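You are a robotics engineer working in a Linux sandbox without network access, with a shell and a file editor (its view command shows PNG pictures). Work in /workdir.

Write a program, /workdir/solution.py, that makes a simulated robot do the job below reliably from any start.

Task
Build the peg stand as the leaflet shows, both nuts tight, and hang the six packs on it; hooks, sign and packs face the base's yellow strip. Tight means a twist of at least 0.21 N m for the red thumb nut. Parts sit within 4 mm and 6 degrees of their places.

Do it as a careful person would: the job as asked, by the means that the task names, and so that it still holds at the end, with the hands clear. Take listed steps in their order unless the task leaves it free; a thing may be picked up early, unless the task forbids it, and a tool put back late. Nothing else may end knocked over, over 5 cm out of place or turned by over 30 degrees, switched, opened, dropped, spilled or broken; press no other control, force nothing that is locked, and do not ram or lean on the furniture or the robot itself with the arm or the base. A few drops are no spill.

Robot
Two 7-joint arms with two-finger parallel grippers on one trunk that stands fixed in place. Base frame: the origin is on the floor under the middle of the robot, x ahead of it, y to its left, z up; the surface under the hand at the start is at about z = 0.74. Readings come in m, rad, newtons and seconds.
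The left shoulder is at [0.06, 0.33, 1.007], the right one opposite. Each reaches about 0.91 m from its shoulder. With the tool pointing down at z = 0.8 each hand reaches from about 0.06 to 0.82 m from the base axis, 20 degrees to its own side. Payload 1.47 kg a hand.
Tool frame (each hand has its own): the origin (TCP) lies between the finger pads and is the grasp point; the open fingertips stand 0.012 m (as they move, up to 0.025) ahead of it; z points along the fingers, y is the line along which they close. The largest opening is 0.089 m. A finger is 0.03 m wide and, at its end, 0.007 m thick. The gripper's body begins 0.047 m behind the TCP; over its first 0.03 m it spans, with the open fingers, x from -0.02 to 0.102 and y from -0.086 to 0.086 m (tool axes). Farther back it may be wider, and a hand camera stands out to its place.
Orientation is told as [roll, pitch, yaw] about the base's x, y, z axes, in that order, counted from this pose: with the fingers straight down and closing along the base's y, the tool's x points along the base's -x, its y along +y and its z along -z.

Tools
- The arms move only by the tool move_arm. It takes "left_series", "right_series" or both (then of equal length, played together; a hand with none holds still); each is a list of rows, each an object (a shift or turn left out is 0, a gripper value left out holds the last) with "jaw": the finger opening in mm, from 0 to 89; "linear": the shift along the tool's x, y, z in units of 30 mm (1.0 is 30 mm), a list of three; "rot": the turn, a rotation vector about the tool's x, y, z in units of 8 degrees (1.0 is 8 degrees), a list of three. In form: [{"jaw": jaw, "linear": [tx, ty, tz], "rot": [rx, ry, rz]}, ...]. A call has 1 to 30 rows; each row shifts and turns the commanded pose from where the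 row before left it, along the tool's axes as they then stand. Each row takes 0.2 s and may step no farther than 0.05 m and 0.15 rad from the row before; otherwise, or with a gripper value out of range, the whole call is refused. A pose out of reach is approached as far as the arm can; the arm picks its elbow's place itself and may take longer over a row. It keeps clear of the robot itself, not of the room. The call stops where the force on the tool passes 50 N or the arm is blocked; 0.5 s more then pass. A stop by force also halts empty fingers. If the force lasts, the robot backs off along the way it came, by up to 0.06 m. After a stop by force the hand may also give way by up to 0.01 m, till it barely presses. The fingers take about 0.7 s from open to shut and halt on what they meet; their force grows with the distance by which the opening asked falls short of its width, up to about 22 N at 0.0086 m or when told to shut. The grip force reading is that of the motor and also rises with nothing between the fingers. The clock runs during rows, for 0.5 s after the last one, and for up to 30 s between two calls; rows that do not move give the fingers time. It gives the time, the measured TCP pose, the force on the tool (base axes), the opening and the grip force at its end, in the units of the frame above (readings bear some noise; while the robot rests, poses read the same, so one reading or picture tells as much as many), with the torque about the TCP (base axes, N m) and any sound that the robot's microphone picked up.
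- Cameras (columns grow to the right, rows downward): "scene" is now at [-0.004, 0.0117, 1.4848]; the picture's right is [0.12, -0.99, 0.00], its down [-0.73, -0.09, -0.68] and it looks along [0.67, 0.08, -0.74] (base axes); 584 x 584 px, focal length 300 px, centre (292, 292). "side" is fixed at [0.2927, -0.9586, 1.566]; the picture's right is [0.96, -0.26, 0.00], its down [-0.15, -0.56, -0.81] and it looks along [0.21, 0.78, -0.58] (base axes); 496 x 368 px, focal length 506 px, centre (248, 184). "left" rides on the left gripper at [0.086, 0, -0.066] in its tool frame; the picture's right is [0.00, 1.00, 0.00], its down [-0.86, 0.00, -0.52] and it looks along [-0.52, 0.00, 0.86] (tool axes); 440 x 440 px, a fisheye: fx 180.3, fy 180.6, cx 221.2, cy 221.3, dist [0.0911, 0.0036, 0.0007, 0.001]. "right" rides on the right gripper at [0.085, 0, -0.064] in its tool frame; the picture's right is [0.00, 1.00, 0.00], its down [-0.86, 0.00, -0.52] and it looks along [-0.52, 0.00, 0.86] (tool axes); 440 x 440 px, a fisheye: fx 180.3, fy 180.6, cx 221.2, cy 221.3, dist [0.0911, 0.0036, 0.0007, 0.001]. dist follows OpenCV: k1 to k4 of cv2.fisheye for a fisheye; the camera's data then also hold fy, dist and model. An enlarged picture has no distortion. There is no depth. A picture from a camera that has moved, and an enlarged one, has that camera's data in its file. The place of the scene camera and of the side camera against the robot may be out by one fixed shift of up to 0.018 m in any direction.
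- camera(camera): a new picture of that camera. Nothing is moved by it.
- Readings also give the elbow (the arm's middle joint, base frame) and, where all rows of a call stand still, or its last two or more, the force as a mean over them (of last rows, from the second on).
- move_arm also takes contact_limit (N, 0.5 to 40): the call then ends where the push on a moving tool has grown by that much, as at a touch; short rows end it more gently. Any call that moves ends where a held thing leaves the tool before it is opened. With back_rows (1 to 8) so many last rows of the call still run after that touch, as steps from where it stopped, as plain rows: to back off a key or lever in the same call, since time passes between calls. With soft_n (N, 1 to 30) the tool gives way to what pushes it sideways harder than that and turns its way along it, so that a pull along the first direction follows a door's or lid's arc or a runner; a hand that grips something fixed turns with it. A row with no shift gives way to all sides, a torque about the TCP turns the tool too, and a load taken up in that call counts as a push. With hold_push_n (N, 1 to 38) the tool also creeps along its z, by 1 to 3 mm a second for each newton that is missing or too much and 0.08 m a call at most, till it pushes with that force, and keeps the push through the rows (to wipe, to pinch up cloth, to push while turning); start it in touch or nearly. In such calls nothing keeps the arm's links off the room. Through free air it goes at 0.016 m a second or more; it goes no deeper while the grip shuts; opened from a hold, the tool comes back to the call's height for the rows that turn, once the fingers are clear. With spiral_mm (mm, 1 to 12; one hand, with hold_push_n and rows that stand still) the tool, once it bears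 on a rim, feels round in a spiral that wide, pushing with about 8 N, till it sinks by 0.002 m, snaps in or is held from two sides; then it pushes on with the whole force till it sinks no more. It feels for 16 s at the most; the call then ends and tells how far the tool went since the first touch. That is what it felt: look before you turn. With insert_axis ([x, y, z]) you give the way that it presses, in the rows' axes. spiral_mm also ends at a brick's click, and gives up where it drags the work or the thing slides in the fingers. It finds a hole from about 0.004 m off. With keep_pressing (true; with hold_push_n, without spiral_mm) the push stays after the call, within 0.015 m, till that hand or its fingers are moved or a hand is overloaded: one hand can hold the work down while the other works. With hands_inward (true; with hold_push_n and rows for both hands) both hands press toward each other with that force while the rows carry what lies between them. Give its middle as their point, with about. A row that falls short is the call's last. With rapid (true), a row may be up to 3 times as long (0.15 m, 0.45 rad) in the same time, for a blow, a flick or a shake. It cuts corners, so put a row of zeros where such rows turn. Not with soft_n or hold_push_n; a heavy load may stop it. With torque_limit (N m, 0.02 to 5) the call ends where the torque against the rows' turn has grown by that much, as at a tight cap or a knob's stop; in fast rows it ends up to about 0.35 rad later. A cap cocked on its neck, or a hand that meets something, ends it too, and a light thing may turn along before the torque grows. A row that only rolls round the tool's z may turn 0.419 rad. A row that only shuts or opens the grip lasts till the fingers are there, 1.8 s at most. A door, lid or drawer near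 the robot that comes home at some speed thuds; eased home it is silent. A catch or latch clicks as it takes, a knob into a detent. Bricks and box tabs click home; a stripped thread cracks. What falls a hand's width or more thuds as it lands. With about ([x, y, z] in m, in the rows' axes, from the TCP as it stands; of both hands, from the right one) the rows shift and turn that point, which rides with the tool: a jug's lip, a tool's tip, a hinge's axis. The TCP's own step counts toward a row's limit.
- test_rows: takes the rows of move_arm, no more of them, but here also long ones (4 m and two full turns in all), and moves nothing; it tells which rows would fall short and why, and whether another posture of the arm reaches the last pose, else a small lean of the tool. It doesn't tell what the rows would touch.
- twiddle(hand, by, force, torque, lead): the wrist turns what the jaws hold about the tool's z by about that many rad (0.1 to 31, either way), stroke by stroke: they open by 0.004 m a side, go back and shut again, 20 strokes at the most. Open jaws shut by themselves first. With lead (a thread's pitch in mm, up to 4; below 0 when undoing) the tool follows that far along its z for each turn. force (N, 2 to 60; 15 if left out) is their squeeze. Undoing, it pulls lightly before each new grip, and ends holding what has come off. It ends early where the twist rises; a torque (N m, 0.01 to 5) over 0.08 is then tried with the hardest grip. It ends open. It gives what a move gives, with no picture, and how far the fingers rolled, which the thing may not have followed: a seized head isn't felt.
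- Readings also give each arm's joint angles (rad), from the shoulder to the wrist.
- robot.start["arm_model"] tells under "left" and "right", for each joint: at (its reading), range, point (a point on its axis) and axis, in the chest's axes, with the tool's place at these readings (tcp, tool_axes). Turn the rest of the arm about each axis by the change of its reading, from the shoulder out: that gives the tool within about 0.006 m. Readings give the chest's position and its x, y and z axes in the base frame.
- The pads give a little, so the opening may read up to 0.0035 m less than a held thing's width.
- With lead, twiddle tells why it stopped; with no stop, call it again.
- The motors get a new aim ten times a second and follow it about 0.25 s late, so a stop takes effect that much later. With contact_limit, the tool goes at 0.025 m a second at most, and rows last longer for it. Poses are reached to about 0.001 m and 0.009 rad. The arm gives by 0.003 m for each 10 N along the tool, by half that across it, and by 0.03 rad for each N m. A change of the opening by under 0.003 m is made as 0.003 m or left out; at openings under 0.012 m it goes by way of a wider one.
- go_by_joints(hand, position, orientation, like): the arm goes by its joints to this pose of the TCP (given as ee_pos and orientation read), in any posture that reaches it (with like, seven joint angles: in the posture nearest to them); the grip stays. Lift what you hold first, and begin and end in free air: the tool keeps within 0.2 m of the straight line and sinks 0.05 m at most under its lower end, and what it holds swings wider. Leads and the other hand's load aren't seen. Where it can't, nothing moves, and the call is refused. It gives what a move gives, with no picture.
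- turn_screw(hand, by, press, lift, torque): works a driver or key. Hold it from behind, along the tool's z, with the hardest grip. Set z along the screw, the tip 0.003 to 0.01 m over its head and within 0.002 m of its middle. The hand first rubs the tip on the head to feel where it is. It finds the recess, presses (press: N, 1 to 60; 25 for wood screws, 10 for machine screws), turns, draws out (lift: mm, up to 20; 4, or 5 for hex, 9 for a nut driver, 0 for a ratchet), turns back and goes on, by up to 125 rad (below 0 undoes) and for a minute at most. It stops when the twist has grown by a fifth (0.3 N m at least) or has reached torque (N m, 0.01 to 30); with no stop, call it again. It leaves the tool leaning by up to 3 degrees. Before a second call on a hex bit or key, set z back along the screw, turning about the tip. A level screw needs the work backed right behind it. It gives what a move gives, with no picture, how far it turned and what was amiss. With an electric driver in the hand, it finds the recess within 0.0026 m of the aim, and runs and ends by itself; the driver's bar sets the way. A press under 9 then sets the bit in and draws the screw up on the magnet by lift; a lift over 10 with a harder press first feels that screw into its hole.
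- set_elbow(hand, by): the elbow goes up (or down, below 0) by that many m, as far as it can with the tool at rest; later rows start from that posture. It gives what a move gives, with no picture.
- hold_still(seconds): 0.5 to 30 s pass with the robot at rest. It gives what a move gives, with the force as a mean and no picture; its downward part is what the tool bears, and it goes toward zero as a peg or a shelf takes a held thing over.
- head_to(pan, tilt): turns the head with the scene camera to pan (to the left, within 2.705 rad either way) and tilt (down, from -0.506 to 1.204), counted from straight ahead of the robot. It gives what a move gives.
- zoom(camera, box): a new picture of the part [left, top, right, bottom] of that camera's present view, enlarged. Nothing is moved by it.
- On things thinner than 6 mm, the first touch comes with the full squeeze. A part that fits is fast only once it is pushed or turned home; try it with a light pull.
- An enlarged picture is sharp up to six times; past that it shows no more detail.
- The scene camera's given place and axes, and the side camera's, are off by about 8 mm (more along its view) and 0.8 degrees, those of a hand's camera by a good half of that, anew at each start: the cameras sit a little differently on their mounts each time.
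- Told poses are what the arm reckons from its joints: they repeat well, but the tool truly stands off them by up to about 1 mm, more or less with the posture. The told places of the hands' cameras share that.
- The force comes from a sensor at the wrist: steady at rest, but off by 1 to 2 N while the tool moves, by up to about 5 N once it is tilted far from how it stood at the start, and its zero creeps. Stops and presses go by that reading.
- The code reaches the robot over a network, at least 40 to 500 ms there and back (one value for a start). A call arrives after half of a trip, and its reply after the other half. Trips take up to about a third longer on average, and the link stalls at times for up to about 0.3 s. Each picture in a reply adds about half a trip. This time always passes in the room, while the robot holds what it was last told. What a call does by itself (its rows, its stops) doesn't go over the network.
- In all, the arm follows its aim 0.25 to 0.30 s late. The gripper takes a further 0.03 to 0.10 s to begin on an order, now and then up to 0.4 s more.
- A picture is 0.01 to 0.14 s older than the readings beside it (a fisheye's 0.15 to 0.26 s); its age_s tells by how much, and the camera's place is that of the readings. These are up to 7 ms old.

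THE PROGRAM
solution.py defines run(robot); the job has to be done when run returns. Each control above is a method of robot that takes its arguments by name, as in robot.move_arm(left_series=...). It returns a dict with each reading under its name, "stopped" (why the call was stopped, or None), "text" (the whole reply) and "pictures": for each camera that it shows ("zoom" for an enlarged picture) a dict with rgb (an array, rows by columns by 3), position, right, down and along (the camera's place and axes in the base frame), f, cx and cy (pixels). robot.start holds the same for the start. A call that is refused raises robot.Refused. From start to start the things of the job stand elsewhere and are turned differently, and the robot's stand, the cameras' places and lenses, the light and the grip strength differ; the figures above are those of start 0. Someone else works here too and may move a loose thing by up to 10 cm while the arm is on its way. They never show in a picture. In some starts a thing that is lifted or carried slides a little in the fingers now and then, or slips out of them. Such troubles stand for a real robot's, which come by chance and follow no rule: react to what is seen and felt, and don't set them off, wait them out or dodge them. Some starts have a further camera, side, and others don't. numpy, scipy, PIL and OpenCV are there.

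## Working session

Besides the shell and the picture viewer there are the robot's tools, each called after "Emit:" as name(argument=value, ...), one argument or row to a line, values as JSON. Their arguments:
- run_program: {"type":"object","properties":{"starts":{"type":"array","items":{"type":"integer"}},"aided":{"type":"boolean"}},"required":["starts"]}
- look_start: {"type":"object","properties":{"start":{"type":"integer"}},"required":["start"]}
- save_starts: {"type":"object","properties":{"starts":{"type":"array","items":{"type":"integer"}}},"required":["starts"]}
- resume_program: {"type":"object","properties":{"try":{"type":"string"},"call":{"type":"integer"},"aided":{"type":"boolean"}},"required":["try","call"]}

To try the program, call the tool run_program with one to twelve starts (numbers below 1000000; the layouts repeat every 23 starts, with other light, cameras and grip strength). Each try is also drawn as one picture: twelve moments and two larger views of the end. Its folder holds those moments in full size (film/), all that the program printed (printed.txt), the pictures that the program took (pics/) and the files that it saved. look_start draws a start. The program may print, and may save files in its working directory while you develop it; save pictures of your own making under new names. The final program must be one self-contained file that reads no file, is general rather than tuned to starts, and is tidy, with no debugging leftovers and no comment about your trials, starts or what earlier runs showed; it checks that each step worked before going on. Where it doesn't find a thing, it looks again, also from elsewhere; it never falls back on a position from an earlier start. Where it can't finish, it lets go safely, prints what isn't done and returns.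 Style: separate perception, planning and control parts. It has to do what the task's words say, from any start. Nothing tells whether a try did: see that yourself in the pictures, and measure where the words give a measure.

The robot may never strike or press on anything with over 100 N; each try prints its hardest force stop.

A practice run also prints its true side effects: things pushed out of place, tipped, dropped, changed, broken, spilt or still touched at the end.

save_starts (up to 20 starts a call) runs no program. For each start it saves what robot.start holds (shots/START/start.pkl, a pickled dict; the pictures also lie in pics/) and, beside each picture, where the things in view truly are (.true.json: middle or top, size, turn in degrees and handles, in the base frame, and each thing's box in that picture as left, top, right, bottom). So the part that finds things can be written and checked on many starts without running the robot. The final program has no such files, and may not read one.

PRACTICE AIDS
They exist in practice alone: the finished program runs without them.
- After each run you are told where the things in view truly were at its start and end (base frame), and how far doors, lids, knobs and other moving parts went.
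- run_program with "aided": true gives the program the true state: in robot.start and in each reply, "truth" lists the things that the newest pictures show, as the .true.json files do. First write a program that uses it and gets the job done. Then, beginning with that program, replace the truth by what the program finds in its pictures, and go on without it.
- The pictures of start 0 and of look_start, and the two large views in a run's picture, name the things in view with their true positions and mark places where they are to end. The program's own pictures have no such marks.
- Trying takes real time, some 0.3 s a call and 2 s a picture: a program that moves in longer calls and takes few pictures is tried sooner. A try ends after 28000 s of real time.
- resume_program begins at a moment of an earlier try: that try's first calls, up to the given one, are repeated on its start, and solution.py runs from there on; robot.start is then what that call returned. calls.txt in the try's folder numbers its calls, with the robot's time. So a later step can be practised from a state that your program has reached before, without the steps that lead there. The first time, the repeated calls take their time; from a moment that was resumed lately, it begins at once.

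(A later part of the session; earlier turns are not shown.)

```bash
cd /workdir && cat src/c_vision.py src/d_world.py
```

```text
# ---------------------------------------------------------------------------
# Perception: pictures and fitting of shapes to their edges
# ---------------------------------------------------------------------------

HUES = {'red': (1, 13, 0.45), 'wood': (30, 12, 0.28), 'yellow': (53, 11, 0.5),  # hue, its spread, least saturation
        'green': (128, 24, 0.33), 'blue': (220, 22, 0.36), 'pink': (335, 14, 0.24)}
DIRECTIONS = 8
WOBBLE = {'post': 1.0, 'hook': 2.5, 'pack': 2.0, 'nut': 9.0, 'leaflet': 2.0}


class Camera:
    """What has been learnt about a camera: the correction of its told pose and its reading of the grey table."""

    def __init__(self, name):
        self.name, self.mount, self.grey = name, np.eye(4), np.full(3, 125.0)


def ramp(values, level, width):
    return np.clip((values - level) / width + 0.5, 0, 1)


def picture_pose(picture):
    axes = np.column_stack([picture[k] for k in ('right', 'down', 'along')])
    return frame(picture['position'], turn(rotvec(axes)))


class View:
    """One pinhole picture. `screens` are the parts of the robot that may hide things in it."""

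    def __init__(self, camera, picture, screens=()):
        self.camera, self.screens = camera, list(screens)
        self.rgb = np.asarray(picture['rgb'], np.uint8)
        self.smooth = cv2.GaussianBlur(self.rgb.astype(np.float32), (0, 0), 0.8)
        self.told = picture_pose(picture)
        self.f = picture['f']
        self.centre = np.array([picture['cx'], picture['cy']]) - 0.5
        self.size = np.array(self.rgb.shape[1::-1])
        self.error = np.eye(4)
        self._colours = {}

    @property
    def pose(self):
        return self.told @ self.camera.mount @ self.error

    def project(self, points):
        points = np.asarray(points)
        x, y, z = apply(inverse(self.pose), points.reshape(-1, 3)).T
        scale = self.f / np.maximum(z, 1e-3)
        return np.stack([x * scale + self.centre[0], y * scale + self.centre[1]], 1).reshape(*points.shape[:-1], 2)

    def shows(self, pixels, margin=2):
        (u, v), (right, bottom) = np.moveaxis(pixels, -1, 0), self.size - 1 - margin
        return (u >= margin) & (v >= margin) & (u < right) & (v < bottom)

    def sample(self, pixels, image=None):
        image = self.smooth if image is None else image
        listed = pixels.reshape(-1, 2).astype(np.float32)
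        padded = np.vstack([listed, np.zeros((-len(listed) % 256 + 256, 2), np.float32)])
        values = cv2.remap(image, padded.reshape(-1, 256, 2), None, cv2.INTER_LINEAR,
                           borderMode=cv2.BORDER_REPLICATE)
        values = values.reshape((-1,) + image.shape[2:])[:len(listed)]
        return values.reshape(pixels.shape[:-1] + image.shape[2:])

    def hsv(self):
        return cv2.split(cv2.cvtColor((self.smooth / self.camera.grey).astype(np.float32), cv2.COLOR_RGB2HSV))

    def colour(self, name):
        """A picture of how clearly each pixel has the named colour, from 0 to 1."""
        if name not in self._colours:
            hue, saturation, value = self.hsv
            dull = 1 - ramp(saturation, 0.24, 0.1)
            if name in HUES:
                middle, width, least = HUES[name]
                off = np.abs((hue - middle + 180) % 360 - 180)
                share = (1 - ramp(off, width, 6)) * ramp(saturation, least, 0.12) * ramp(value, 0.2, 0.1)
            elif name == 'tinted':
                share = 1 - dull
            elif name == 'goods':
                share = np.max([self.colour(colour) for colour in COLOURS], 0)
            elif name == 'white':
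                share = dull * ramp(value, 1.17, 0.25)
            elif name == 'steel':
                share = dull * ramp(value, 0.45, 0.15)
            elif name == 'black':
                share = (1 - ramp(saturation, 0.4, 0.15)) * (1 - ramp(value, 0.6, 0.15))
            else:
                share = dull * ramp(value, 0.62, 0.1) * (1 - ramp(value, 1.35, 0.2))
            self._colours[name] = share.astype(np.float32)
        return self._colours[name]

    def edge_distances(self):
        """For each of the edge directions, how far each pixel lies from an edge that runs that way."""
        shade = cv2.GaussianBlur(400 * np.log(self.smooth + 40), (0, 0), 0.8)
        across, down = (cv2.Sobel(shade, cv2.CV_32F, *order) for order in ((1, 0), (0, 1)))
        edges = cv2.Canny(across.astype(np.int16), down.astype(np.int16), 35, 70, L2gradient=True) > 0
        angle = np.angle(((across + 1j * down) ** 2).sum(2)) / (2 * math.pi) * DIRECTIONS
        return [cv2.distanceTransform(np.uint8(~edges | (np.cos((angle - k) * 2 * math.pi / DIRECTIONS) < 0.75)),
                                      cv2.DIST_L2, 3) for k in range(DIRECTIONS)]

    def changes(self, earlier):
        """How clearly each pixel differs from an earlier view of the same part of the scene, from 0 to 1."""
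        return ramp(np.abs(np.log((self.smooth + 12) / (earlier.smooth + 12))).max(2), 0.17, 0.14)


def hidden(points, eye, bodies, grow):
    """Which points have one of the bodies between them and the eye."""
    blocked = np.zeros(len(points), bool)
    sight = eye - points
    for body in bodies:
        to_middle = body.middle - points
        share = np.clip((to_middle * sight).sum(1) / (sight ** 2).sum(1), 0, 1)
        if not np.any(np.linalg.norm(to_middle - share[:, None] * sight, axis=1) < body.shape.radius + MM):
            continue
        to_local = inverse(body.pose)
        start = apply(to_local, points)[:, None]
        way = apply(to_local, eye) - start
        way[np.abs(way) < 1e-9] = 1e-9
        near = (body.shape.solids[:, 0] - grow - start) / way
        far = (body.shape.solids[:, 1] + grow - start) / way
        enter, leave = np.minimum(near, far).max(2), np.maximum(near, far).min(2)
        blocked |= ((enter < leave) & (leave > 0) & (enter < 1)).any(1)
    return blocked


class Outline:
    """The edge points of a body that a view should show, with their normals in the picture."""

    def __init__(self, body, view, others=(), margin=3):
        shape, eye = body.shape, view.pose[:3, 3]
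        sideways = np.cross(shape.tangents, apply(inverse(body.pose), eye) - shape.points)
        sideways /= np.linalg.norm(sideways, axis=1, keepdims=True) + 1e-12
        local = shape.points + shape.radii[:, None] * sideways
        world = apply(body.pose, local)
        pixels = view.project(world)
        depth = (world - eye) @ view.pose[:3, 2]
        along = view.project(apply(body.pose, local + 0.1 * MM * shape.tangents)) - pixels
        length = np.linalg.norm(along, axis=1) + 1e-12
        keep = np.flatnonzero(view.shows(pixels, margin) & (depth > 0.02)
                              & (length * depth / view.f > 0.025 * MM))
        keep = keep[~hidden(world[keep], eye, [body], -0.2 * MM)]
        keep = keep[~hidden(world[keep], eye, others, -0.3 * MM)]
        keep = keep[~hidden(world[keep], eye, view.screens, 0.0)]
        self.view, self.index = view, keep
        self.local, self.pixels, self.depth = local[keep], pixels[keep], depth[keep]
        self.normals = along[keep][:, ::-1] * (1, -1) / length[keep, None]

        self.scale = view.f / np.median(self.depth) if len(keep) else 0.0

    def jacobians(self, pose):
        """How the points move along their normals (px) with a twist of the body and of the camera."""
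        to_camera = inverse(self.view.pose) @ pose
        seen = apply(to_camera, self.local)
        pull = np.c_[self.normals, -(self.normals * seen[:, :2]).sum(1) / seen[:, 2]] * self.view.f / seen[:, 2:]
        own = pull @ to_camera[:3, :3]
        return np.c_[own, np.cross(self.local, own)], -np.c_[pull, np.cross(seen, pull)]

    def profiles(self, span):
        """The colour's slope, and how clear an edge that makes, at each pixel within span along the normals."""
        steps = np.arange(-span - 1, span + 2.0)
        lanes = self.normals[:, ::-1] * (1, -1)
        spots = self.pixels[:, None] + steps[None, :, None] * self.normals[:, None]
        colour = sum(self.view.sample(spots + k * lanes[:, None]) for k in (-1.5, 0, 1.5)) / 3
        slope = np.linalg.norm(colour[:, 2:] - colour[:, :-2], axis=2)
        return slope, slope / (slope + 6 + 0.1 * colour[:, 1:-1].mean(2))

    def find_edges(self, reach):
        """Offset along each normal to the likeliest edge within reach (px), and its clarity."""
        span = int(math.ceil(reach)) + 1
        steps = np.arange(-span, span + 1.0)
        slope, clarity = self.profiles(span)
        peak = (slope[:, 1:-1] >= slope[:, :-2]) & (slope[:, 1:-1] > slope[:, 2:])
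        merit = peak * clarity[:, 1:-1] ** 2 * np.exp(-(steps[1:-1] / (reach + 0.5)) ** 2)
        best, rows = merit.argmax(1) + 1, np.arange(len(slope))
        low, top, high = (slope[rows, best + k] for k in (-1, 0, 1))
        offset = steps[best] + np.clip(0.5 * (high - low) / (2 * top - low - high + 1e-6), -1, 1)
        return offset, ramp(clarity[rows, best], 0.5, 0.4) * (merit.max(1) > 0)


def play(x=0.0, y=0.0, z=0.0, roll=0.0, pitch=0.0, yaw=0.0, about=UP):
    """How far a pose may be off (mm, degrees) along and about the axes of a frame, as columns of twists."""
    twists = np.kron(np.eye(2), about[:3, :3])
    twists[:3, 3:] = np.cross(about[:3, 3], about[:3, :3].T).T
    return twists * (x * MM, y * MM, z * MM, roll * DEG, pitch * DEG, yaw * DEG)


def level_play(body, side, height=0.0):
    """Play of a thing that lies or stands somewhere and may be off sideways by so many mm."""
    yaw, lean = min(side * MM / body.shape.radius / DEG, 12), WOBBLE.get(body.kind, 0.0)
    return play(side, side, height, lean, lean, yaw, frame(body.shape.middle, body.pose[:3, :3].T))


MOUNT_PLAY = play(6, 6, 10, 0.8, 0.8, 0.8)
VIEW_PLAY = play(0.4, 0.4, 0.4, 0.05, 0.05, 0.05)


def fit(bodies, plays, views, others=(), cameras=(), reach=(1.5, 1.0, 0.6, 0.5), view_play=VIEW_PLAY):
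    """Moves the bodies, the views and the mounts of the given cameras until the edges match.

    Each is drawn toward its pose at the call, as loosely as its play allows. `reach` is how far edges
    are sought in each round (mm). Gives for each body the share of its edges that was found.
    """
    slots = ([(body, 'pose') for body in bodies] + [(view, 'error') for view in views]
             + [(camera, 'mount') for camera in cameras])
    plays = list(plays) + [view_play] * len(views) + [MOUNT_PLAY] * len(cameras)
    anchors = [body.pose for body in bodies] + [np.eye(4)] * (len(slots) - len(bodies))
    state = np.concatenate([np.linalg.pinv(p) @ twist_between(anchor, getattr(*slot))
                            for p, anchor, slot in zip(plays, anchors, slots)])
    support = np.zeros((len(bodies), 2))
    for metres in np.array(reach) * MM:
        blocks = []
        support[:] = 0
        for (i, body), (j, view) in itertools.product(enumerate(bodies), enumerate(views, len(bodies))):
            line = Outline(body, view, [b for b in list(bodies) + list(others) if b is not body])
            if len(line.index) < 4:
                continue
            pixels = max(metres * line.scale, 1.5)
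            offset, clarity = line.find_edges(pixels)
            by_body, by_camera = line.jacobians(body.pose)
            columns = [(i, by_body), (j, by_camera)]
            columns += [(k, by_camera) for k, slot in enumerate(slots) if slot[0] is view.camera]
            jacobian = np.zeros((len(offset), len(state)))
            for k, part in columns:
                jacobian[:, 6 * k:6 * k + 6] = part @ plays[k]
            weight = clarity / (0.25 + (0.15 * MM * line.scale) ** 2) * min(1.0, 40 / len(offset))
            blocks.append((jacobian, offset, weight, np.full(len(offset), max(pixels / 3, 0.6))))
            found = (clarity > 0.25) & (np.abs(offset) < max(1.3, 0.5 * MM * line.scale))
            support[i] += found.sum(), len(found)
        if not blocks:
            break
        jacobian, offset, weight, spread = (np.concatenate(part) for part in zip(*blocks))
        step = np.zeros(len(state))
        for widen in (2.0, 1.4, 1.0, 1.0):
            robust = weight / (1 + ((offset - jacobian @ step) / (widen * spread)) ** 2) ** 2
            normal = jacobian.T @ (jacobian * robust[:, None]) + np.eye(len(state))
            step = np.linalg.solve(normal, jacobian.T @ (robust * offset) - state)
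        state += step
        for slot, p, part in zip(slots, plays, step.reshape(-1, 6)):
            setattr(*slot, nudged(getattr(*slot), p @ part))
    return support[:, 0] / np.maximum(support[:, 1], 12)


def likeness(shape, poses, views, others=None):
    """How well the colours in the views agree with the shape at each pose, up to 1.

    With `others`, marks that they or the robot hide at the first pose are left out.
    """
    poses = np.reshape(poses, (-1, 4, 4)).astype(np.float32)
    colours, points, weights, faces, other_faces = (np.array(column) for column in zip(*shape.marks))
    always = ~faces.any(1)
    signed = np.column_stack([np.maximum(weights, 0), np.maximum(-weights, 0)])
    found, sought = np.zeros((2, len(poses), 2))
    for view, first in itertools.product(views, range(0, len(poses), 4000)):
        part = slice(first, first + 4000)
        axes, places = poses[part, :3, :3], poses[part, :3, 3]
        pixels = view.project(points @ axes.swapaxes(1, 2) + places[:, None])
        to_eye = np.einsum('nij,ni->nj', axes, view.pose[:3, 3] - places) - shape.middle
        counted = view.shows(pixels) & (always | ((to_eye @ faces.T > 0) != (to_eye @ other_faces.T > 0)))
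        if others is not None:
            counted &= ~hidden(apply(poses[0], points), view.pose[:3, 3], list(others) + view.screens, -MM)
        shown = np.zeros(counted.shape)
        for name in set(colours):
            shown[:, colours == name] = view.sample(pixels[:, colours == name], view.colour(name))
        found[part] += (shown * counted) @ signed
        sought[part] += counted @ signed
    return found / np.maximum(sought, 0.3 * signed.sum(0) + 1e-9) @ (1.0, -0.8)


SCATTER = np.vstack([np.zeros(6), np.random.default_rng(0).uniform(-1, 1, (2500, 6))])


def snap(body, freedom, views, others=(), rounds=3):
    """Tries poses all over the freedom, then ever closer round the best, and moves the body there."""
    others = [b for b in others if b is not body]
    for shrink in 0.4 ** np.arange(rounds):
        twists = shrink * SCATTER @ freedom.T
        merit, total = np.zeros(len(twists)), 1e-9
        for view in views:
            line = Outline(body, view, others)
            if len(line.index) < 4:
                continue
            moves = twists @ line.jacobians(body.pose)[0].T
            span = int(min(np.abs(moves).max(), 120)) + 2
            blur = max(moves.std() / 6, 1.0)
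            profile = ramp(line.profiles(span)[1], 0.5, 0.4).astype(np.float32)
            profile = cv2.dilate(profile, np.ones((1, 2 * int(blur / 2) + 1), np.uint8))
< truncated lines 289-413 >
...astype(int) for c, size in zip((v, u), view.size[::-1]))
                found[part] += (maps[(way, *pixels)] * weight).sum(1)
                sought[part] += weight.sum(1)
        return found / (sought + 1e-9)


def scatter(shape, point, sight, random, count=250000):
    """Random poses of a thing that is seen along a line over a point of the floor; flat ones more often."""
    axes = Rotation.random(count, random_state=random).as_matrix()
    half_height = np.abs(axes[:, 2]) @ np.ptp(shape.corners(), axis=0) / 2
    heights = 0.8 * half_height + random.uniform(-0.015, 0.025, count)
    aside = random.normal(size=(count, 3)) * (1, 1, 0) * (4 * MM + shape.radius / 5)
    poses = np.tile(np.eye(4), (count, 1, 1))
    poses[:, :3, :3] = axes
    poses[:, :3, 3] = point + heights[:, None] * sight / sight[2] + aside - axes @ shape.middle
    return poses[random.random(count) < 0.1 + half_height.min() / half_height]


def any_pose(shape, views, point, others, novelty, random):
    """Finds a thing that lies anyhow near a point: random poses climb toward the best match.

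    `novelty` rates points by how much the scene has changed there. Gives the body and its merit.
    """
    stencil = Stencil(shape, views, point, random)
    inner = random.permutation([mark.point for mark in shape.marks if mark.weight > 0])[:16]

    def merits(poses, blur):
        fresh = novelty(inner @ poses[:, :3, :3].swapaxes(1, 2) + poses[:, None, :3, 3]).mean(1)
        return 2 * stencil.match(poses, blur) + 0.5 * likeness(shape, poses, views) + 0.3 * fresh

    def sunk(poses, allowed):
        return np.maximum(-separation(poses, shape.solids, others + [TABLE], MM) - allowed, 0)

    poses = scatter(shape, point, unit(views[0].pose[:3, 3] - point), random)
    poses = poses[np.argsort(-merits(poses, 2 * MM + shape.radius / 14))]
    shifts = np.geomspace(2 + shape.radius / MM / 16, 0.8, 5)
    for keep, brood, shift in zip((2500, 1000, 300, 100, 40), (20, 30, 60, 100, 150), shifts):
        twists = random.normal(size=(keep, brood, 6)) * random.random((keep, brood, 1))
        twists[:, 0] = 0
        young = nudged(poses[:keep, None], twists @ free_play(shape, 1.3 * shift).T)
        merit = merits(young.reshape(-1, 4, 4), shift * MM).reshape(keep, brood)
        poses = young[np.arange(keep), merit.argmax(1)]
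        poses = poses[np.argsort(30 * sunk(poses, (2 + shift) * MM) - merit.max(1))]
    found = []
    for pose in poses:
        if len(found) < 8 and all(np.abs(apply(pose - body.pose, inner)).max() > 3 * MM for body, _ in found):
            body = Body(shape, pose)
            support = fit([body], [free_play(shape, 1.5)], views, others, view_play=play())[0]
            colour = support if shape.colour == 'steel' else likeness(shape, body.pose, views, others)[0]
            found.append((body, (2 * support + colour) / 3 - 20 * sunk(body.pose, 2 * MM)[0]))
    return max(found, key=lambda pair: pair[1])


# ---------------------------------------------------------------------------
# Perception: what stands where
# ---------------------------------------------------------------------------

FIXTURES = ('board', 'tray', 'leaflet')
FLOORS = {'board': 12 * MM, 'tray': 4 * MM, 'base': SOCKET_FLOOR * MM}
HOMES = {'post': ('board', [mm(x, 80, 12) for x in (-45, 45)]),
         'hook': ('board', [mm(x, 0, 43) for x in (-60, 0, 60)]),
         'pack': ('tray', [mm(x, y, 4) for x, y in TRAY_PLACES])}
WORK_AREA = ((0.2, 0.95), (-0.6, 0.62))
SEARCH_AREA = ((0.2, -0.72), (0.92, 0.72))
CELL = 2.5 * MM
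MAP_POINTS = grid(*WORK_AREA, CELL).reshape(len(np.arange(*WORK_AREA[0], CELL)), -1, 3)
FOUND = 0.5
PERCHES = {'nut': ((3, 3, 10), 12), 'pack': ((10, 50, 8), 25)}  # how far off it still is on its stud or hook (mm, degrees)


class Mishap(Exception):
    """A step did not go as planned; the scene has to be looked at anew."""


class World:
    """What is known about the things on the table."""

    def __init__(self):
        self.bodies, self.last_seen = [], {}
        self.clutter = np.zeros(MAP_POINTS.shape[:2], np.uint8)

    def one(self, kind):
        return next((body for body in self.bodies if body.kind == kind), None)

    def mounted(self, slot):
        if slot.host is None:
            return self.one('base')
        return next((body for body in self.bodies if body.slot is slot), None)

    def loose(self, shape):
        return [body for body in self.bodies if body.shape is shape and body.slot is None]

    def others(self, *left_out):
        return [body for body in self.bodies if body not in left_out]

    def forget(self, body):
        """Gives up a belief, but remembers where to look for the thing."""
        self.bodies, self.last_seen[body.shape] = self.others(body), body

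    def lacks(self, shape):
        wanted = max(1, sum(slot.shape is shape for slot in STEPS))
        return wanted - sum(body.shape is shape for body in self.bodies)

    def put_base(self, pose):
        """Moves the base together with all that is mounted on it."""
        base = self.one('base')
        shift = pose @ inverse(base.pose)
        for body in self.bodies:
            if body is base or body.slot:
                body.pose = shift @ body.pose

    def goal(self, slot):
        """Where a slot's part belongs, going by its host."""
        return self.mounted(slot.host).pose @ inverse(slot.host.pose) @ slot.pose

    def install(self, part, slot):
        part.pose, part.slot = self.goal(slot), slot

    def misfit(self, part, slot):
        """How far a part's middle is from where it belongs, in the slot's axes, and how far it is turned."""
        goal = self.goal(slot)
        angle = min(gap(goal, twin)[1] for twin in part.shape.twins(part.pose))
        return apply(inverse(goal), part.middle) - part.shape.middle, lean_of(part.pose) if part.kind == 'nut' else angle

    def sits(self, part, slot, tolerance=3 * MM):
        offset, angle = self.misfit(part, slot)
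        return np.linalg.norm(offset) < tolerance and angle < tolerance / MM * 2 * DEG

    def perched(self, slot):
        """The loose nut or pack that is already on the slot's stud or hook, if there is one."""
        for part in self.loose(slot.shape) if slot.shape.kind in PERCHES else ():
            (offset, angle), (reach, turned) = self.misfit(part, slot), PERCHES[part.kind]
            if np.all(np.abs(offset) / MM < reach) and angle < turned * DEG:
                return part
        return None

    def stand(self):
        """The rigid parts of the stand, as far as it is built, as one body; and all other bodies."""
        slots = [slot for slot in STEPS if slot.shape.kind in ('base', 'post', 'bar', 'sign') and self.mounted(slot)]
        shape = Shape('stand')
        for slot in slots:
            shape.include(slot.shape, slot.pose[:3, 3])
        return Body(shape, self.one('base').pose), self.others(*map(self.mounted, slots))

    def homes(self, shape):
        """The places in which a part of this kind is supplied."""
        kind, places = HOMES.get(shape.kind, (None, ()))
        holder = self.one(kind)
        if holder is None:
            return []
        return [holder.pose @ place @ spin(EZ, math.pi * k) for place in places for k in range(holder.shape.folds)]

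    def on_floor(self, points):
        """The points set onto the table, or onto the board, tray or base where these cover it."""
        points = np.array(points)
        points[:, 2] = TABLE_Z
        for body in self.bodies:
            if body.kind in FLOORS:
                local = apply(inverse(body.pose), points)[:, :2]
                low, high = body.shape.solids[0, :, :2]
                points[np.all((local > low) & (local < high), 1), 2] += FLOORS[body.kind]
        return points

    def room_map(self, bodies):
        """For each cell of the table, how far it lies from these bodies, from clutter and from the table's rim."""
        taken = self.clutter.copy()
        for box in (box for body in bodies for box in body.corners.reshape(-1, 8, 3)):
            cv2.fillConvexPoly(taken, cv2.convexHull(np.stack(cells(box)[::-1], 1).astype(np.int32)), 1)
        return cv2.distanceTransform(1 - taken, cv2.DIST_L2, 5) * CELL


def cells(points):
    """The rows and columns of the table's map in which the points lie."""
    index = np.rint((points[..., :2] - MAP_POINTS[0, 0, :2]) / CELL).astype(int)
    return tuple(np.moveaxis(np.clip(index, 0, np.array(MAP_POINTS.shape[:2]) - 1), -1, 0))


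class Survey:
    """Brings the world up to date from a picture of much of the table."""

    def __init__(self, world, view):
        self.world, self.view = world, view

    def discover(self):
        """Looks for all things but the nuts, which are too small for it; the large things first."""
        for kind in ('base', *FIXTURES):
            self.seek(SHAPES[kind])
        for at_home, shape in itertools.product((True, True, False), PARTS):
            if shape.kind not in ('hook', 'nut') or at_home:
                self.seek(shape, at_home)

    def update(self):
        """Follows things that have shifted a little, and forgets those that are gone from their places."""
        world = self.world
        for body in [body for body in world.bodies if body.slot is None and self.exposed(body) > 0.5]:
            seen, merit = locate(body.shape, body.pose, [self.view], world.others(body), 7)
            shifted = merit > FOUND and np.abs(seen.corners - body.corners).max() > 5 * MM and body.kind != 'nut'
            if body.kind == 'base' and (shifted or merit < FOUND):
                world.put_base(seen.pose if shifted else self.base_anew())
            elif merit < 0.7 * FOUND:
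                world.forget(body)
            elif shifted:
                body.pose = seen.pose
        if [kind for kind in FIXTURES if self.seek(SHAPES[kind]) and kind != 'leaflet']:
            for shape in PARTS:
                self.seek(shape, at_home=True)

    def base_anew(self):
        """Where the base is found when it is looked for all over the table."""
        rest = World()
        rest.bodies = [body for body in self.world.bodies if body.kind != 'base' and body.slot is None]
        Survey(rest, self.view).seek(SHAPES['base'])
        return (rest.one('base') or self.world.one('base')).pose

    def exposed(self, body):
        """The share of a body that the picture should show."""
        points = apply(body.pose, body.shape.points[::4])
        screens = self.world.others(body) + self.view.screens
        return np.mean(self.view.shows(self.view.project(points))
                       & ~hidden(points, self.view.pose[:3, 3], screens, -MM))

    def seek(self, shape, at_home=False):
        """Adds missing things of a shape, from where they are supplied or from anywhere. Gives how many."""
        lacking, rough = self.world.lacks(shape), not at_home and shape.radius > 0.1
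        guesses = [] if lacking <= 0 else self.homes(shape) if at_home else self.votes(shape)
        found = [locate(shape, guess, [self.view], self.world.bodies, 20 if rough else 9, rough=rough)
                 for guess in guesses if self.has_room(Body(shape, guess), 12 * MM)]
        for body, merit in sorted(found, key=lambda pair: 0.08 * min(lean_of(pair[0].pose), 1) - pair[1]):
            if merit > FOUND and self.world.lacks(shape) > 0 and self.has_room(body, 6 * MM):
                self.world.bodies.append(body)
        return lacking - self.world.lacks(shape)

    def has_room(self, body, overlap):
        """Whether the body could be there without sticking in another thing."""
        others = [other for other in self.world.bodies if (body.kind, other.kind) != ('post', 'board')]
        return body.clearance(others) > -overlap and all(
            np.linalg.norm(other.middle - body.middle) > 0.015 for other in others)

    def homes(self, shape):
        homes = self.world.homes(shape)
        if shape.kind != 'pack':
            return homes
        return [home for home in homes if likeness(shape, home, [self.view], self.world.bodies)[0] > 0.2]

    def votes(self, shape):
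        large = shape.kind in FIXTURES or shape.kind == 'base'
        xs, ys = WORK_AREA
        places = grid((xs[0], xs[1] + 0.2 * large), ys, (12 if large else 6) * MM)
        claims = [body for body in self.world.bodies if body.kind not in FLOORS or body.shape.colour == shape.colour]
        poses = vote(shape, self.view, places if large else self.world.on_floor(places), shape.rests,
                     silhouettes(self.view, claims + self.view.screens), 4 if large else 8)
        return poses + [pose @ spin(EZ, math.pi) for pose in poses[:1] if shape.kind == 'sign']

    def clues(self, shape, changed=0.0):
        """Points over which the picture shows the shape's colour unexplained, or newly; the clearest first."""
        view, world = self.view, self.world
        known = silhouettes(view, [body for body in world.bodies if body.kind not in FLOORS])
        known = cv2.dilate(known.astype(np.float32), np.ones((7, 7), np.uint8))
        signs = changed * (1 - 0.75 * known) + 0.3 * (1 - known) * (shape.colour != 'steel')
        signs *= view.colour(shape.colour) * ~silhouettes(view, view.screens)
        eye, axes = view.pose[:3, 3], view.pose[:3, :3]
        size = shape.radius * view.f * -axes[2, 2] / (eye[2] - TABLE_Z)
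        signs = cv2.GaussianBlur(signs.astype(np.float32), (0, 0), 0.5 * size, borderType=cv2.BORDER_CONSTANT)
        for _ in range(20):
            _, clearness, _, pixel = cv2.minMaxLoc(signs)
            sight = axes @ np.r_[(pixel - view.centre) / view.f, 1]
            ray = eye + np.outer((np.arange(TABLE_Z, TABLE_Z + 0.22, 0.002) - eye[2]) / min(sight[2], -0.01), sight)
            cv2.circle(signs, pixel, int(1.5 * size), 0, -1)
            if clearness > 0.02 and np.all((ray[0, :2] > SEARCH_AREA[0]) & (ray[0, :2] < SEARCH_AREA[1])):
                floor = ray[np.argmax(ray[:, 2] >= world.on_floor(ray)[:, 2])]
                top = ray[np.argmin(hidden(ray, eye, world.bodies, 0.0))]
                yield from [floor, top] if top[2] > floor[2] + 0.03 else [floor]

    def map_clutter(self):
        """Marks the cells that are not bare table, though no known thing covers them, and all before its edge."""
        pixels = self.view.project(MAP_POINTS)
        known = cv2.dilate(silhouettes(self.view, self.world.bodies).astype(np.uint8), np.ones((15, 15), np.uint8))
        clutter = self.view.sample(pixels, self.view.colour('table') + known) < 0.5
        clutter = cv2.morphologyEx(clutter.astype(np.uint8), cv2.MORPH_OPEN, np.ones((2, 2), np.uint8))
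        middle = np.abs(MAP_POINTS[0, :, 1]) < 0.25
        nearest = min(cells(body.corners)[0].min() for body in self.world.bodies)
        edge = max(np.flatnonzero(clutter[:nearest, middle].mean(1) > 0.4), default=0)
        clutter[:edge + 3] = clutter[-1] = clutter[:, [0, -1]] = 1
        self.world.clutter = clutter
```

```bash
cd /workdir && cat src/e_observer.py
```

```text
# How far a held thing is usually off in the fingers, and how far it may be: shift (mm) and pivot (degrees).
IN_HAND = {'post': ((0.8, 0.7), (3, 6)), 'bar': ((1.2, 1.0), (3, 1.5)), 'sign': ((1.2, 1.0), (3, 1.5)),
           'hook': ((0.4, 0.3), (3, 6)), 'nut': ((0.2, 0.5), (3, 6)), 'pack': ((0.2, 0.3), (1, 2))}
SEAT_PLAY = {'bar': play(0.6, 0.6, yaw=0.3), 'hook': play(0.8, 0, 0.5, 0.7, 0.3, 0.7)}
SLIDES = np.array([0, 7, 14, 21]) * MM


class Observer:
    """Takes the pictures and measures things in them."""

    def __init__(self, rig, world):
        self.rig, self.world = rig, world
        self.cameras = {name: Camera(name) for name in ('scene', 'left', 'right')}
        self.overview = self.table = None
        self.complete_in = {}
        self.random = np.random.default_rng(0)

    def hand_view(self, arm, points, margin):
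        """An enlarged picture of the points from a hand's camera, or None if they lie outside its field."""
        camera, lens = self.cameras[arm.name], arm.lens
        local = apply(inverse(arm.pose @ arm.eye @ camera.mount), np.reshape(points, (-1, 3)))
        sideways = np.linalg.norm(local[:, :2], axis=1, keepdims=True) + 1e-9
        angle = np.arctan2(sideways, local[:, 2:])
        bent = angle * np.polyval([*lens['dist'][::-1], 1], np.minimum(angle, 1.2) ** 2)
        if angle.min() > 62 * DEG:
            return None
        pixels = lens['f'] * bent * local[:, :2] / sideways + (lens['cx'], lens['cy'])
        size = lens['rgb'].shape[0]
        box = square_box(pixels, size, lens['f'] * margin / np.linalg.norm(local, axis=1).min(), 0.3 * size, 0.1 * size)
        fingers = Body(hand_shape(round(arm.width), whole=False), arm.pose)
        return View(camera, self.rig.zoom(arm.name, box), [fingers])

    def scene_view(self, point, margin):
        """An enlarged picture of a point from the head, or None if the robot hides all of it."""
        eye, screens = self.overview.pose[:3, 3], self.rig.limbs()
        if hidden(point + 0.6 * margin * np.array([0 * EX, EX, -EX, EY, -EY]), eye, screens, 0.0).all():
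            return None
        size = self.overview.size[0]
        box = square_box(self.overview.project([point]), size, self.overview.f * margin / np.linalg.norm(eye - point))
        return View(self.cameras['scene'], self.rig.zoom('scene', box), screens)

    def table_view(self):
        """The whole work area, put together from two enlarged pictures."""
        (near, far), _ = WORK_AREA
        (u, top), (_, bottom) = self.overview.project([(far, 0, TABLE_Z + 0.15), (near, 0, TABLE_Z)])
        side = min(bottom - top, self.overview.size[0] / 2.2)
        left, right = (self.rig.zoom('scene', (x, top, x + side, top + side)) for x in (u - side, u))
        rgb = np.hstack([left['rgb'], right['rgb']])
        return View(self.cameras['scene'], {**left, 'rgb': rgb}, self.rig.limbs())

    def first_survey(self):
        """Finds things roughly, while the cameras' mounts are not known yet."""
        self.world.bodies = []
        for camera in self.cameras.values():
            camera.mount = np.eye(4)
        self.overview = View(self.cameras['scene'], self.rig.picture('scene'))
        self.table = self.table_view()
        learn_grey([self.table], grid((0.45, 0.8), (-0.25, 0.25), 0.01))
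        Survey(self.world, self.table).discover()

    def calibrate(self, hand_views):
        """Learns how each camera truly sits from what they all see of the base, and finds things anew."""
        base = self.world.one('base')
        for name in ('left', 'right'):
            learn_grey([view for view in hand_views if view.camera.name == name],
                       base.position + grid((-0.3, 0.15), (-0.25, 0.25), 0.01) * (1, 1, 0))
        views, cameras = [self.table, *hand_views], list(self.cameras.values())
        for view in views:
            seen, others = base.at(base.pose), self.world.others(base)
            snap(seen, play(35, 35, yaw=3), [view], others)
            snap(seen, play(5, 5, 12, 1, 1, 1), [view], others)
            fit([seen], [play(10, 10, 10, 1, 1, 1)], [view], others, reach=(3, 2, 1, 1), view_play=play())
            view.error = inverse(view.pose) @ base.pose @ inverse(seen.pose) @ view.pose
        fit([base], [play(30, 30, yaw=3)], views, self.world.others(base), cameras, reach=(1.5, 1.5, 1, 1))
        for _ in range(2):
            self.world.bodies = [base]
            Survey(self.world, self.table).discover()
            marks = [body for body in self.world.bodies if body.kind in ('base', 'bar', 'sign', 'board')]
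            support = fit(marks, [level_play(body, 6) for body in marks], views, self.world.others(*marks), cameras,
                          reach=(3, 2, 1.2, 0.8, 0.6))
        self.complete_in = dict.fromkeys(PARTS, self.table)
        return support[0] > 0.35

    def map_clutter(self):
        Survey(self.world, self.table).map_clutter()

    def survey(self):
        self.table = self.table_view()
        Survey(self.world, self.table).update()
        self.complete_in.update({shape: self.table for shape in PARTS if not self.world.lacks(shape)})

    def head_clues(self, shape):
        """Where a missing part may be, going by the head's picture and by where it was last."""
        clues = list(itertools.islice(
            Survey(self.world, self.table).clues(shape, self.table.changes(self.complete_in[shape])), 4))
        if last := self.world.last_seen.get(shape):
            sight = self.table.pose[:3, 3] - last.middle
            clues.insert(int(last.airborne), last.middle - sight / sight[2] * np.ptp(last.corners[:, 2]) / 2)
        return clues

    def hand_clues(self, arm, shape, point):
        view = self.hand_view(arm, point, 0.3)
        return list(itertools.islice(Survey(self.world, view).clues(shape), 2)) if view else []

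    def study(self, shape, point, views):
        """Looks in several views for a part that lies anyhow near a point. Gives whether it is there."""
        changed = self.table.changes(self.complete_in[shape])
        body, merit = any_pose(shape, views, point, self.world.bodies,
                               lambda points: self.table.sample(self.table.project(points), changed), self.random)
        if merit > 0.9 * FOUND:
            self.world.bodies.append(body)
            self.world.last_seen.pop(shape, None)
        return merit > 0.9 * FOUND

    def close_views(self, arm, points, margin):
        """Pictures of each point from the hand and from the head, as far as they see it."""
        views = [view for point in points
                 for view in (self.hand_view(arm, point, margin), self.scene_view(point, margin))]
        return [view for view in views if view]

    def inspect(self, arm, body):
        """Measures a loose thing from close by."""
        views = [self.hand_view(arm, body.corners, 0.014)]
        if body.shape.radius > 0.1:
            views.append(self.scene_view(body.middle, body.shape.radius + 0.02))
        seen, merit = locate(body.shape, body.pose, [view for view in views if view], self.world.others(body), 8, 0.5)
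        if merit < 0.8 * FOUND:
            raise Mishap(f'the {body.kind} is not where it was')
        body.pose = seen.pose

    def examine(self, arm, views):
        """Finds out whether the held thing has slid in the fingers. Gives the play that it then has."""
        held = arm.held
        pads = inverse(held.pose) @ arm.pose @ mm(z=fingertip(arm.grip.width) - 6)
        downward = frame(axes=held.pose[:3, :3].T)
        (shift, pivot), (far_shift, far_pivot) = IN_HAND[held.kind]
        near = play(shift, 0.15, 0, 0.2, pivot, 0.2, pads) + play(z=shift / 2, about=downward)
        far = play(far_shift, 0.3, 0, 0.4, far_pivot, 0.4, pads) + play(z=4.5, about=downward)
        reconsider(held, near, far, views, self.world.bodies, 0.12, SLIDES)
        arm.offset = inverse(arm.pose) @ held.pose
        return near

    def align(self, arm, slot):
        """Measures the stand and the held part together. Gives the pose in which the part belongs."""
        world, held = self.world, arm.held
        stand, others = world.stand()
        views = self.close_views(arm, apply(world.goal(slot), slot.foci), 0.05)
        if held.kind in ('post', 'pack'):
            views.append(self.hand_view(arm, arm.pose[:3, 3], 0.035))
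        in_hand = self.examine(arm, views)
        whole = [view for view in [self.scene_view(stand.middle, 0.19)] if view]
        if held.kind == 'pack':
            reconsider(stand, level_play(stand, 1.2), level_play(stand, 8), whole, others, 0.2)
            fit([held], [in_hand], views, world.others(held))
        else:
            reconsider(stand, level_play(stand, 1.2), level_play(stand, 8), views + whole, others, 0.15)
            support = fit([stand, held], [level_play(stand, 1.2), in_hand], views, [b for b in others if b is not held])
            if min(support) < 0.2:
                raise Mishap(f'the {slot.name} and its place are not to be seen together')
        arm.offset = inverse(arm.pose) @ held.pose
        world.put_base(stand.pose)
        host = world.mounted(slot.host)
        if host.kind in SEAT_PLAY:
            host.pose = stand.pose @ slot.host.pose
            snap(host, SEAT_PLAY[host.kind], views, world.bodies)
            fit([host], [SEAT_PLAY[host.kind] / 2], views, world.others(host))
        return world.goal(slot)

    def confirm(self, arm, part, slot):
        """Whether the part that was let go sits in its slot."""
        goal = self.world.goal(slot)
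        views = self.close_views(arm, [apply(goal, part.shape.middle)], min(part.shape.radius + 0.015, 0.16))
        side, height = (1.5, 8) if part.kind == 'nut' else (6, 2)
        seen, merit = locate(part.shape, goal, views, self.world.others(part), side, height)
        return merit > 0.7 * FOUND and self.world.sits(seen, slot, 3.5 * MM)

    def review(self, parts):
        """Those of the mounted parts that the head no longer sees in their slots."""
        view, astray = self.scene_view(self.world.stand()[0].middle, 0.16), []
        for part in parts if view else ():
            seen, merit = locate(part.shape, part.pose, [view], self.world.others(part), 6)
            if merit < 0.5 * FOUND or not self.world.sits(seen, part.slot, 4 * MM):
                astray.append(part)
        return astray


def square_box(pixels, size, margin, largest=math.inf, border=0.0):
    """A square round the pixels that lies inside the border of a picture of this size."""
    low, high = np.clip([pixels.min(0), pixels.max(0)], border, size - border)
    half = float(np.clip((high - low).max() / 2 + margin, size / 12, min(largest, size / 2 - border)))
    middle = np.clip((low + high) / 2, half + border, size - half - border)
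    return (*(middle - half), *(middle + half))
```

```bash
cd /workdir && sed -n 285,416p src/c_vision.py
```

```text
            span = int(min(np.abs(moves).max(), 120)) + 2
            blur = max(moves.std() / 6, 1.0)
            profile = ramp(line.profiles(span)[1], 0.5, 0.4).astype(np.float32)
            profile = cv2.dilate(profile, np.ones((1, 2 * int(blur / 2) + 1), np.uint8))
            profile = cv2.GaussianBlur(profile, (2 * int(1.5 * blur) + 1, 1), blur / 2)
            columns = np.clip(np.rint(moves).astype(int) + span, 0, 2 * span)
            merit += profile[np.arange(len(profile)), columns].sum(1)
            total += len(profile)
        poses = nudged(body.pose, twists)
        merit = merit / total - 0.01 * shrink * (SCATTER ** 2) @ freedom.any(0)
        best = np.argsort(-merit)[:400]
        body.pose = poses[best[np.argmax(merit[best] + 0.5 * likeness(body.shape, poses[best], views, others))]]


def reconsider(body, near, far, views, others, margin, drops=(0.0,)):
    """Moves a body within the far play, but only to where it matches clearly better than within the near one.

    The far play is tried from as many starts as there are drops (m) below the body's pose.
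    """
    others = [other for other in others if other is not body]
    believed, rivals = body.at(body.pose), [body.at(raised(body.pose, -drop)) for drop in drops]
    for rival in rivals:
        snap(rival, far, views, others)
    support, *supports = (fit([each], [near], views, others, view_play=play())[0] for each in (believed, *rivals))
    if max(supports) > support + margin:
        body.pose = rivals[np.argmax(supports)].pose


def learn_grey(views, points):
    """Sets the camera's grey from the dull colours at these points of the table."""
    pixels = [view.project(points) for view in views]
    colours = np.vstack([view.sample(p[view.shows(p)]) for view, p in zip(views, pixels)])
    colours = colours[np.ptp(colours, axis=1) < 0.25 * colours.max(1)]
    order = np.argsort(colours.sum(1))
    views[0].camera.grey = np.median(colours[order[len(order) // 2:len(order) * 3 // 4]], axis=0)


def grid(xs, ys, step):
    x, y = np.meshgrid(np.arange(*xs, step), np.arange(*ys, step), indexing='ij')
    return np.stack([x.ravel(), y.ravel(), np.full(x.size, TABLE_Z)], 1)


def vote(shape, view, places, rests, claimed, count):
    """The likeliest distinct poses of a shape that rests at one of the places, but not in claimed pixels."""
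    main = np.array([mark.point for mark in shape.marks if mark.weight > 0 and mark.colour == shape.colour])
    free = view.colour(shape.colour) * ~claimed
    steps = 4 * int(np.clip(shape.radius / 0.007, 4, 24))
    poses = [np.zeros((0, 4, 4))]
    size = 1 + 2 * int(0.4 * np.ptp(main, axis=0).max() * view.f / np.linalg.norm(view.pose[:3, 3] - places.mean(0)))
    around = cv2.blur(free, (size, size))
    for rest in rests:
        repeats = shape.folds if abs(rest[2, 2]) > 0.99 else 1
        near = places[view.sample(view.project(places + apply(rest, main).mean(0) * EZ), around) > 0.03]
        for yaw in np.arange(steps // repeats) * 2 * math.pi / steps:
            turned = spin(EZ, yaw) @ rest
            pixels = view.project(near[:, None] + apply(turned, main[np.linspace(0, len(main) - 1, 7).astype(int)]))
            likely = near[(view.sample(pixels, free) * view.shows(pixels)).mean(1) > 0.45]
            poses.append(moved(np.tile(turned, (len(likely), 1, 1)), likely))
    poses = np.concatenate(poses)
    merit, chosen = likeness(shape, poses, [view]) + 0.12 * (poses[:, 2, 2] > 0.99), []
    middles = poses[:, :3, :3] @ shape.middle + poses[:, :3, 3]
    while len(chosen) < count and len(poses) and merit.max() > 0.2:
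        best = merit.argmax()
        chosen.append(poses[best])
        alike = np.einsum('nij,ij->n', poses[:, :3, :3], poses[best, :3, :3]) > 2.4
        merit[alike & (np.linalg.norm(middles - middles[best], axis=1) < 0.025)] = 0
    return chosen


def silhouettes(view, bodies):
    """The pixels that the bodies cover."""
    mask = np.zeros(view.rgb.shape[:2], np.uint8)
    for body in bodies:
        corners = apply(body.pose, body.shape.corners()).reshape(-1, 8, 3)
        for box in corners[((corners - view.pose[:3, 3]) @ view.pose[:3, 2]).min(1) > 0.01]:
            cv2.fillConvexPoly(mask, cv2.convexHull(np.rint(view.project(box)).astype(np.int32)), 1)
    return mask > 0


def locate(shape, guess, views, others, side, height=0.0, rough=False):
    """A body of this shape fitted to the views near the guess, and how well it matches them, up to 1."""
    body = Body(shape, guess)
    if rough:
        snap(body, level_play(body, side, height), views, others, rounds=1)
    snap(body, level_play(body, side, height), views, others)
    support = fit([body], [level_play(body, side / 2, height / 2)], views, others, view_play=play())[0]
    merit = support if shape.colour == 'steel' else (support + 2 * likeness(shape, body.pose, views, others)[0]) / 3
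    return body, max(merit, support) if shape.kind == 'post' else merit


def free_play(shape, shift):
    """Play in all six ways that moves the shape's ends by about so many mm."""
    extent = np.ptp(shape.corners(), axis=0)
    angles = np.minimum(2.5 * shift * MM / np.sqrt((extent ** 2).sum() - extent ** 2) / DEG, 20)
    return play(shift, shift, shift, *angles, frame(shape.middle))


class Stencil:
    """Compares very many poses of a shape at once with the edges in some views."""

    def __init__(self, shape, views, point, random):
        picks = random.permutation(len(shape.points))[:80]
        self.views, self.point = views, point
        self.points, self.tangents, self.radii = (
            column[picks].T.astype(np.float32) for column in (shape.points, shape.tangents, shape.radii))
        self.sides = Rotation.random(150, random_state=random).apply(EZ)
        self.in_sight = np.array([(self.radii != 0) | ~hidden(shape.points[picks], side, [Body(shape, UP)], -0.2 * MM)
                                  for side in self.sides])

    def match(self, poses, blur):
        """For each pose, how much nearer than by chance its edges lie to edges in the views, up to 1."""
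        found, sought = np.zeros((2, len(poses)))
        for view in self.views:
            spread = max(blur * view.f / np.linalg.norm(view.pose[:3, 3] - self.point), 1.0)
            maps = [np.exp(-(distance / spread) ** 2) for distance in view.edge_distances]
            maps = np.array([near - 0.6 * cv2.blur(near, (int(6 * spread) + 9,) * 2) for near in maps])
            for first in range(0, len(poses), 3000):
                part = slice(first, first + 3000)
                seen = (inverse(view.pose) @ poses[part]).astype(np.float32)
                x, y, z = (seen[:, :3, :3] @ self.points + seen[:, :3, 3:]).swapaxes(0, 1)
                dx, dy, dz = (seen[:, :3, :3] @ self.tangents).swapaxes(0, 1)
                du, dv = dx - x / z * dz, dy - y / z * dz
                length = np.hypot(du, dv) + 1e-6
                u = (x - dv / length * self.radii) / z * view.f + view.centre[0]
                v = (y + du / length * self.radii) / z * view.f + view.centre[1]
                way = np.rint(np.arctan2(du, -dv) * (DIRECTIONS / math.pi)).astype(int) % DIRECTIONS
                side = (-np.einsum('nij,ni->nj', seen[:, :3, :3], seen[:, :3, 3]) @ self.sides.T).argmax(1)
                weight = self.in_sight[side] * np.minimum(length, 1)
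                pixels = (np.clip(c + 0.5, 0, size - 1).astype(int) for c, size in zip((v, u), view.size[::-1]))
                found[part] += (maps[(way, *pixels)] * weight).sum(1)
                sought[part] += weight.sum(1)
        return found / (sought + 1e-9)
```

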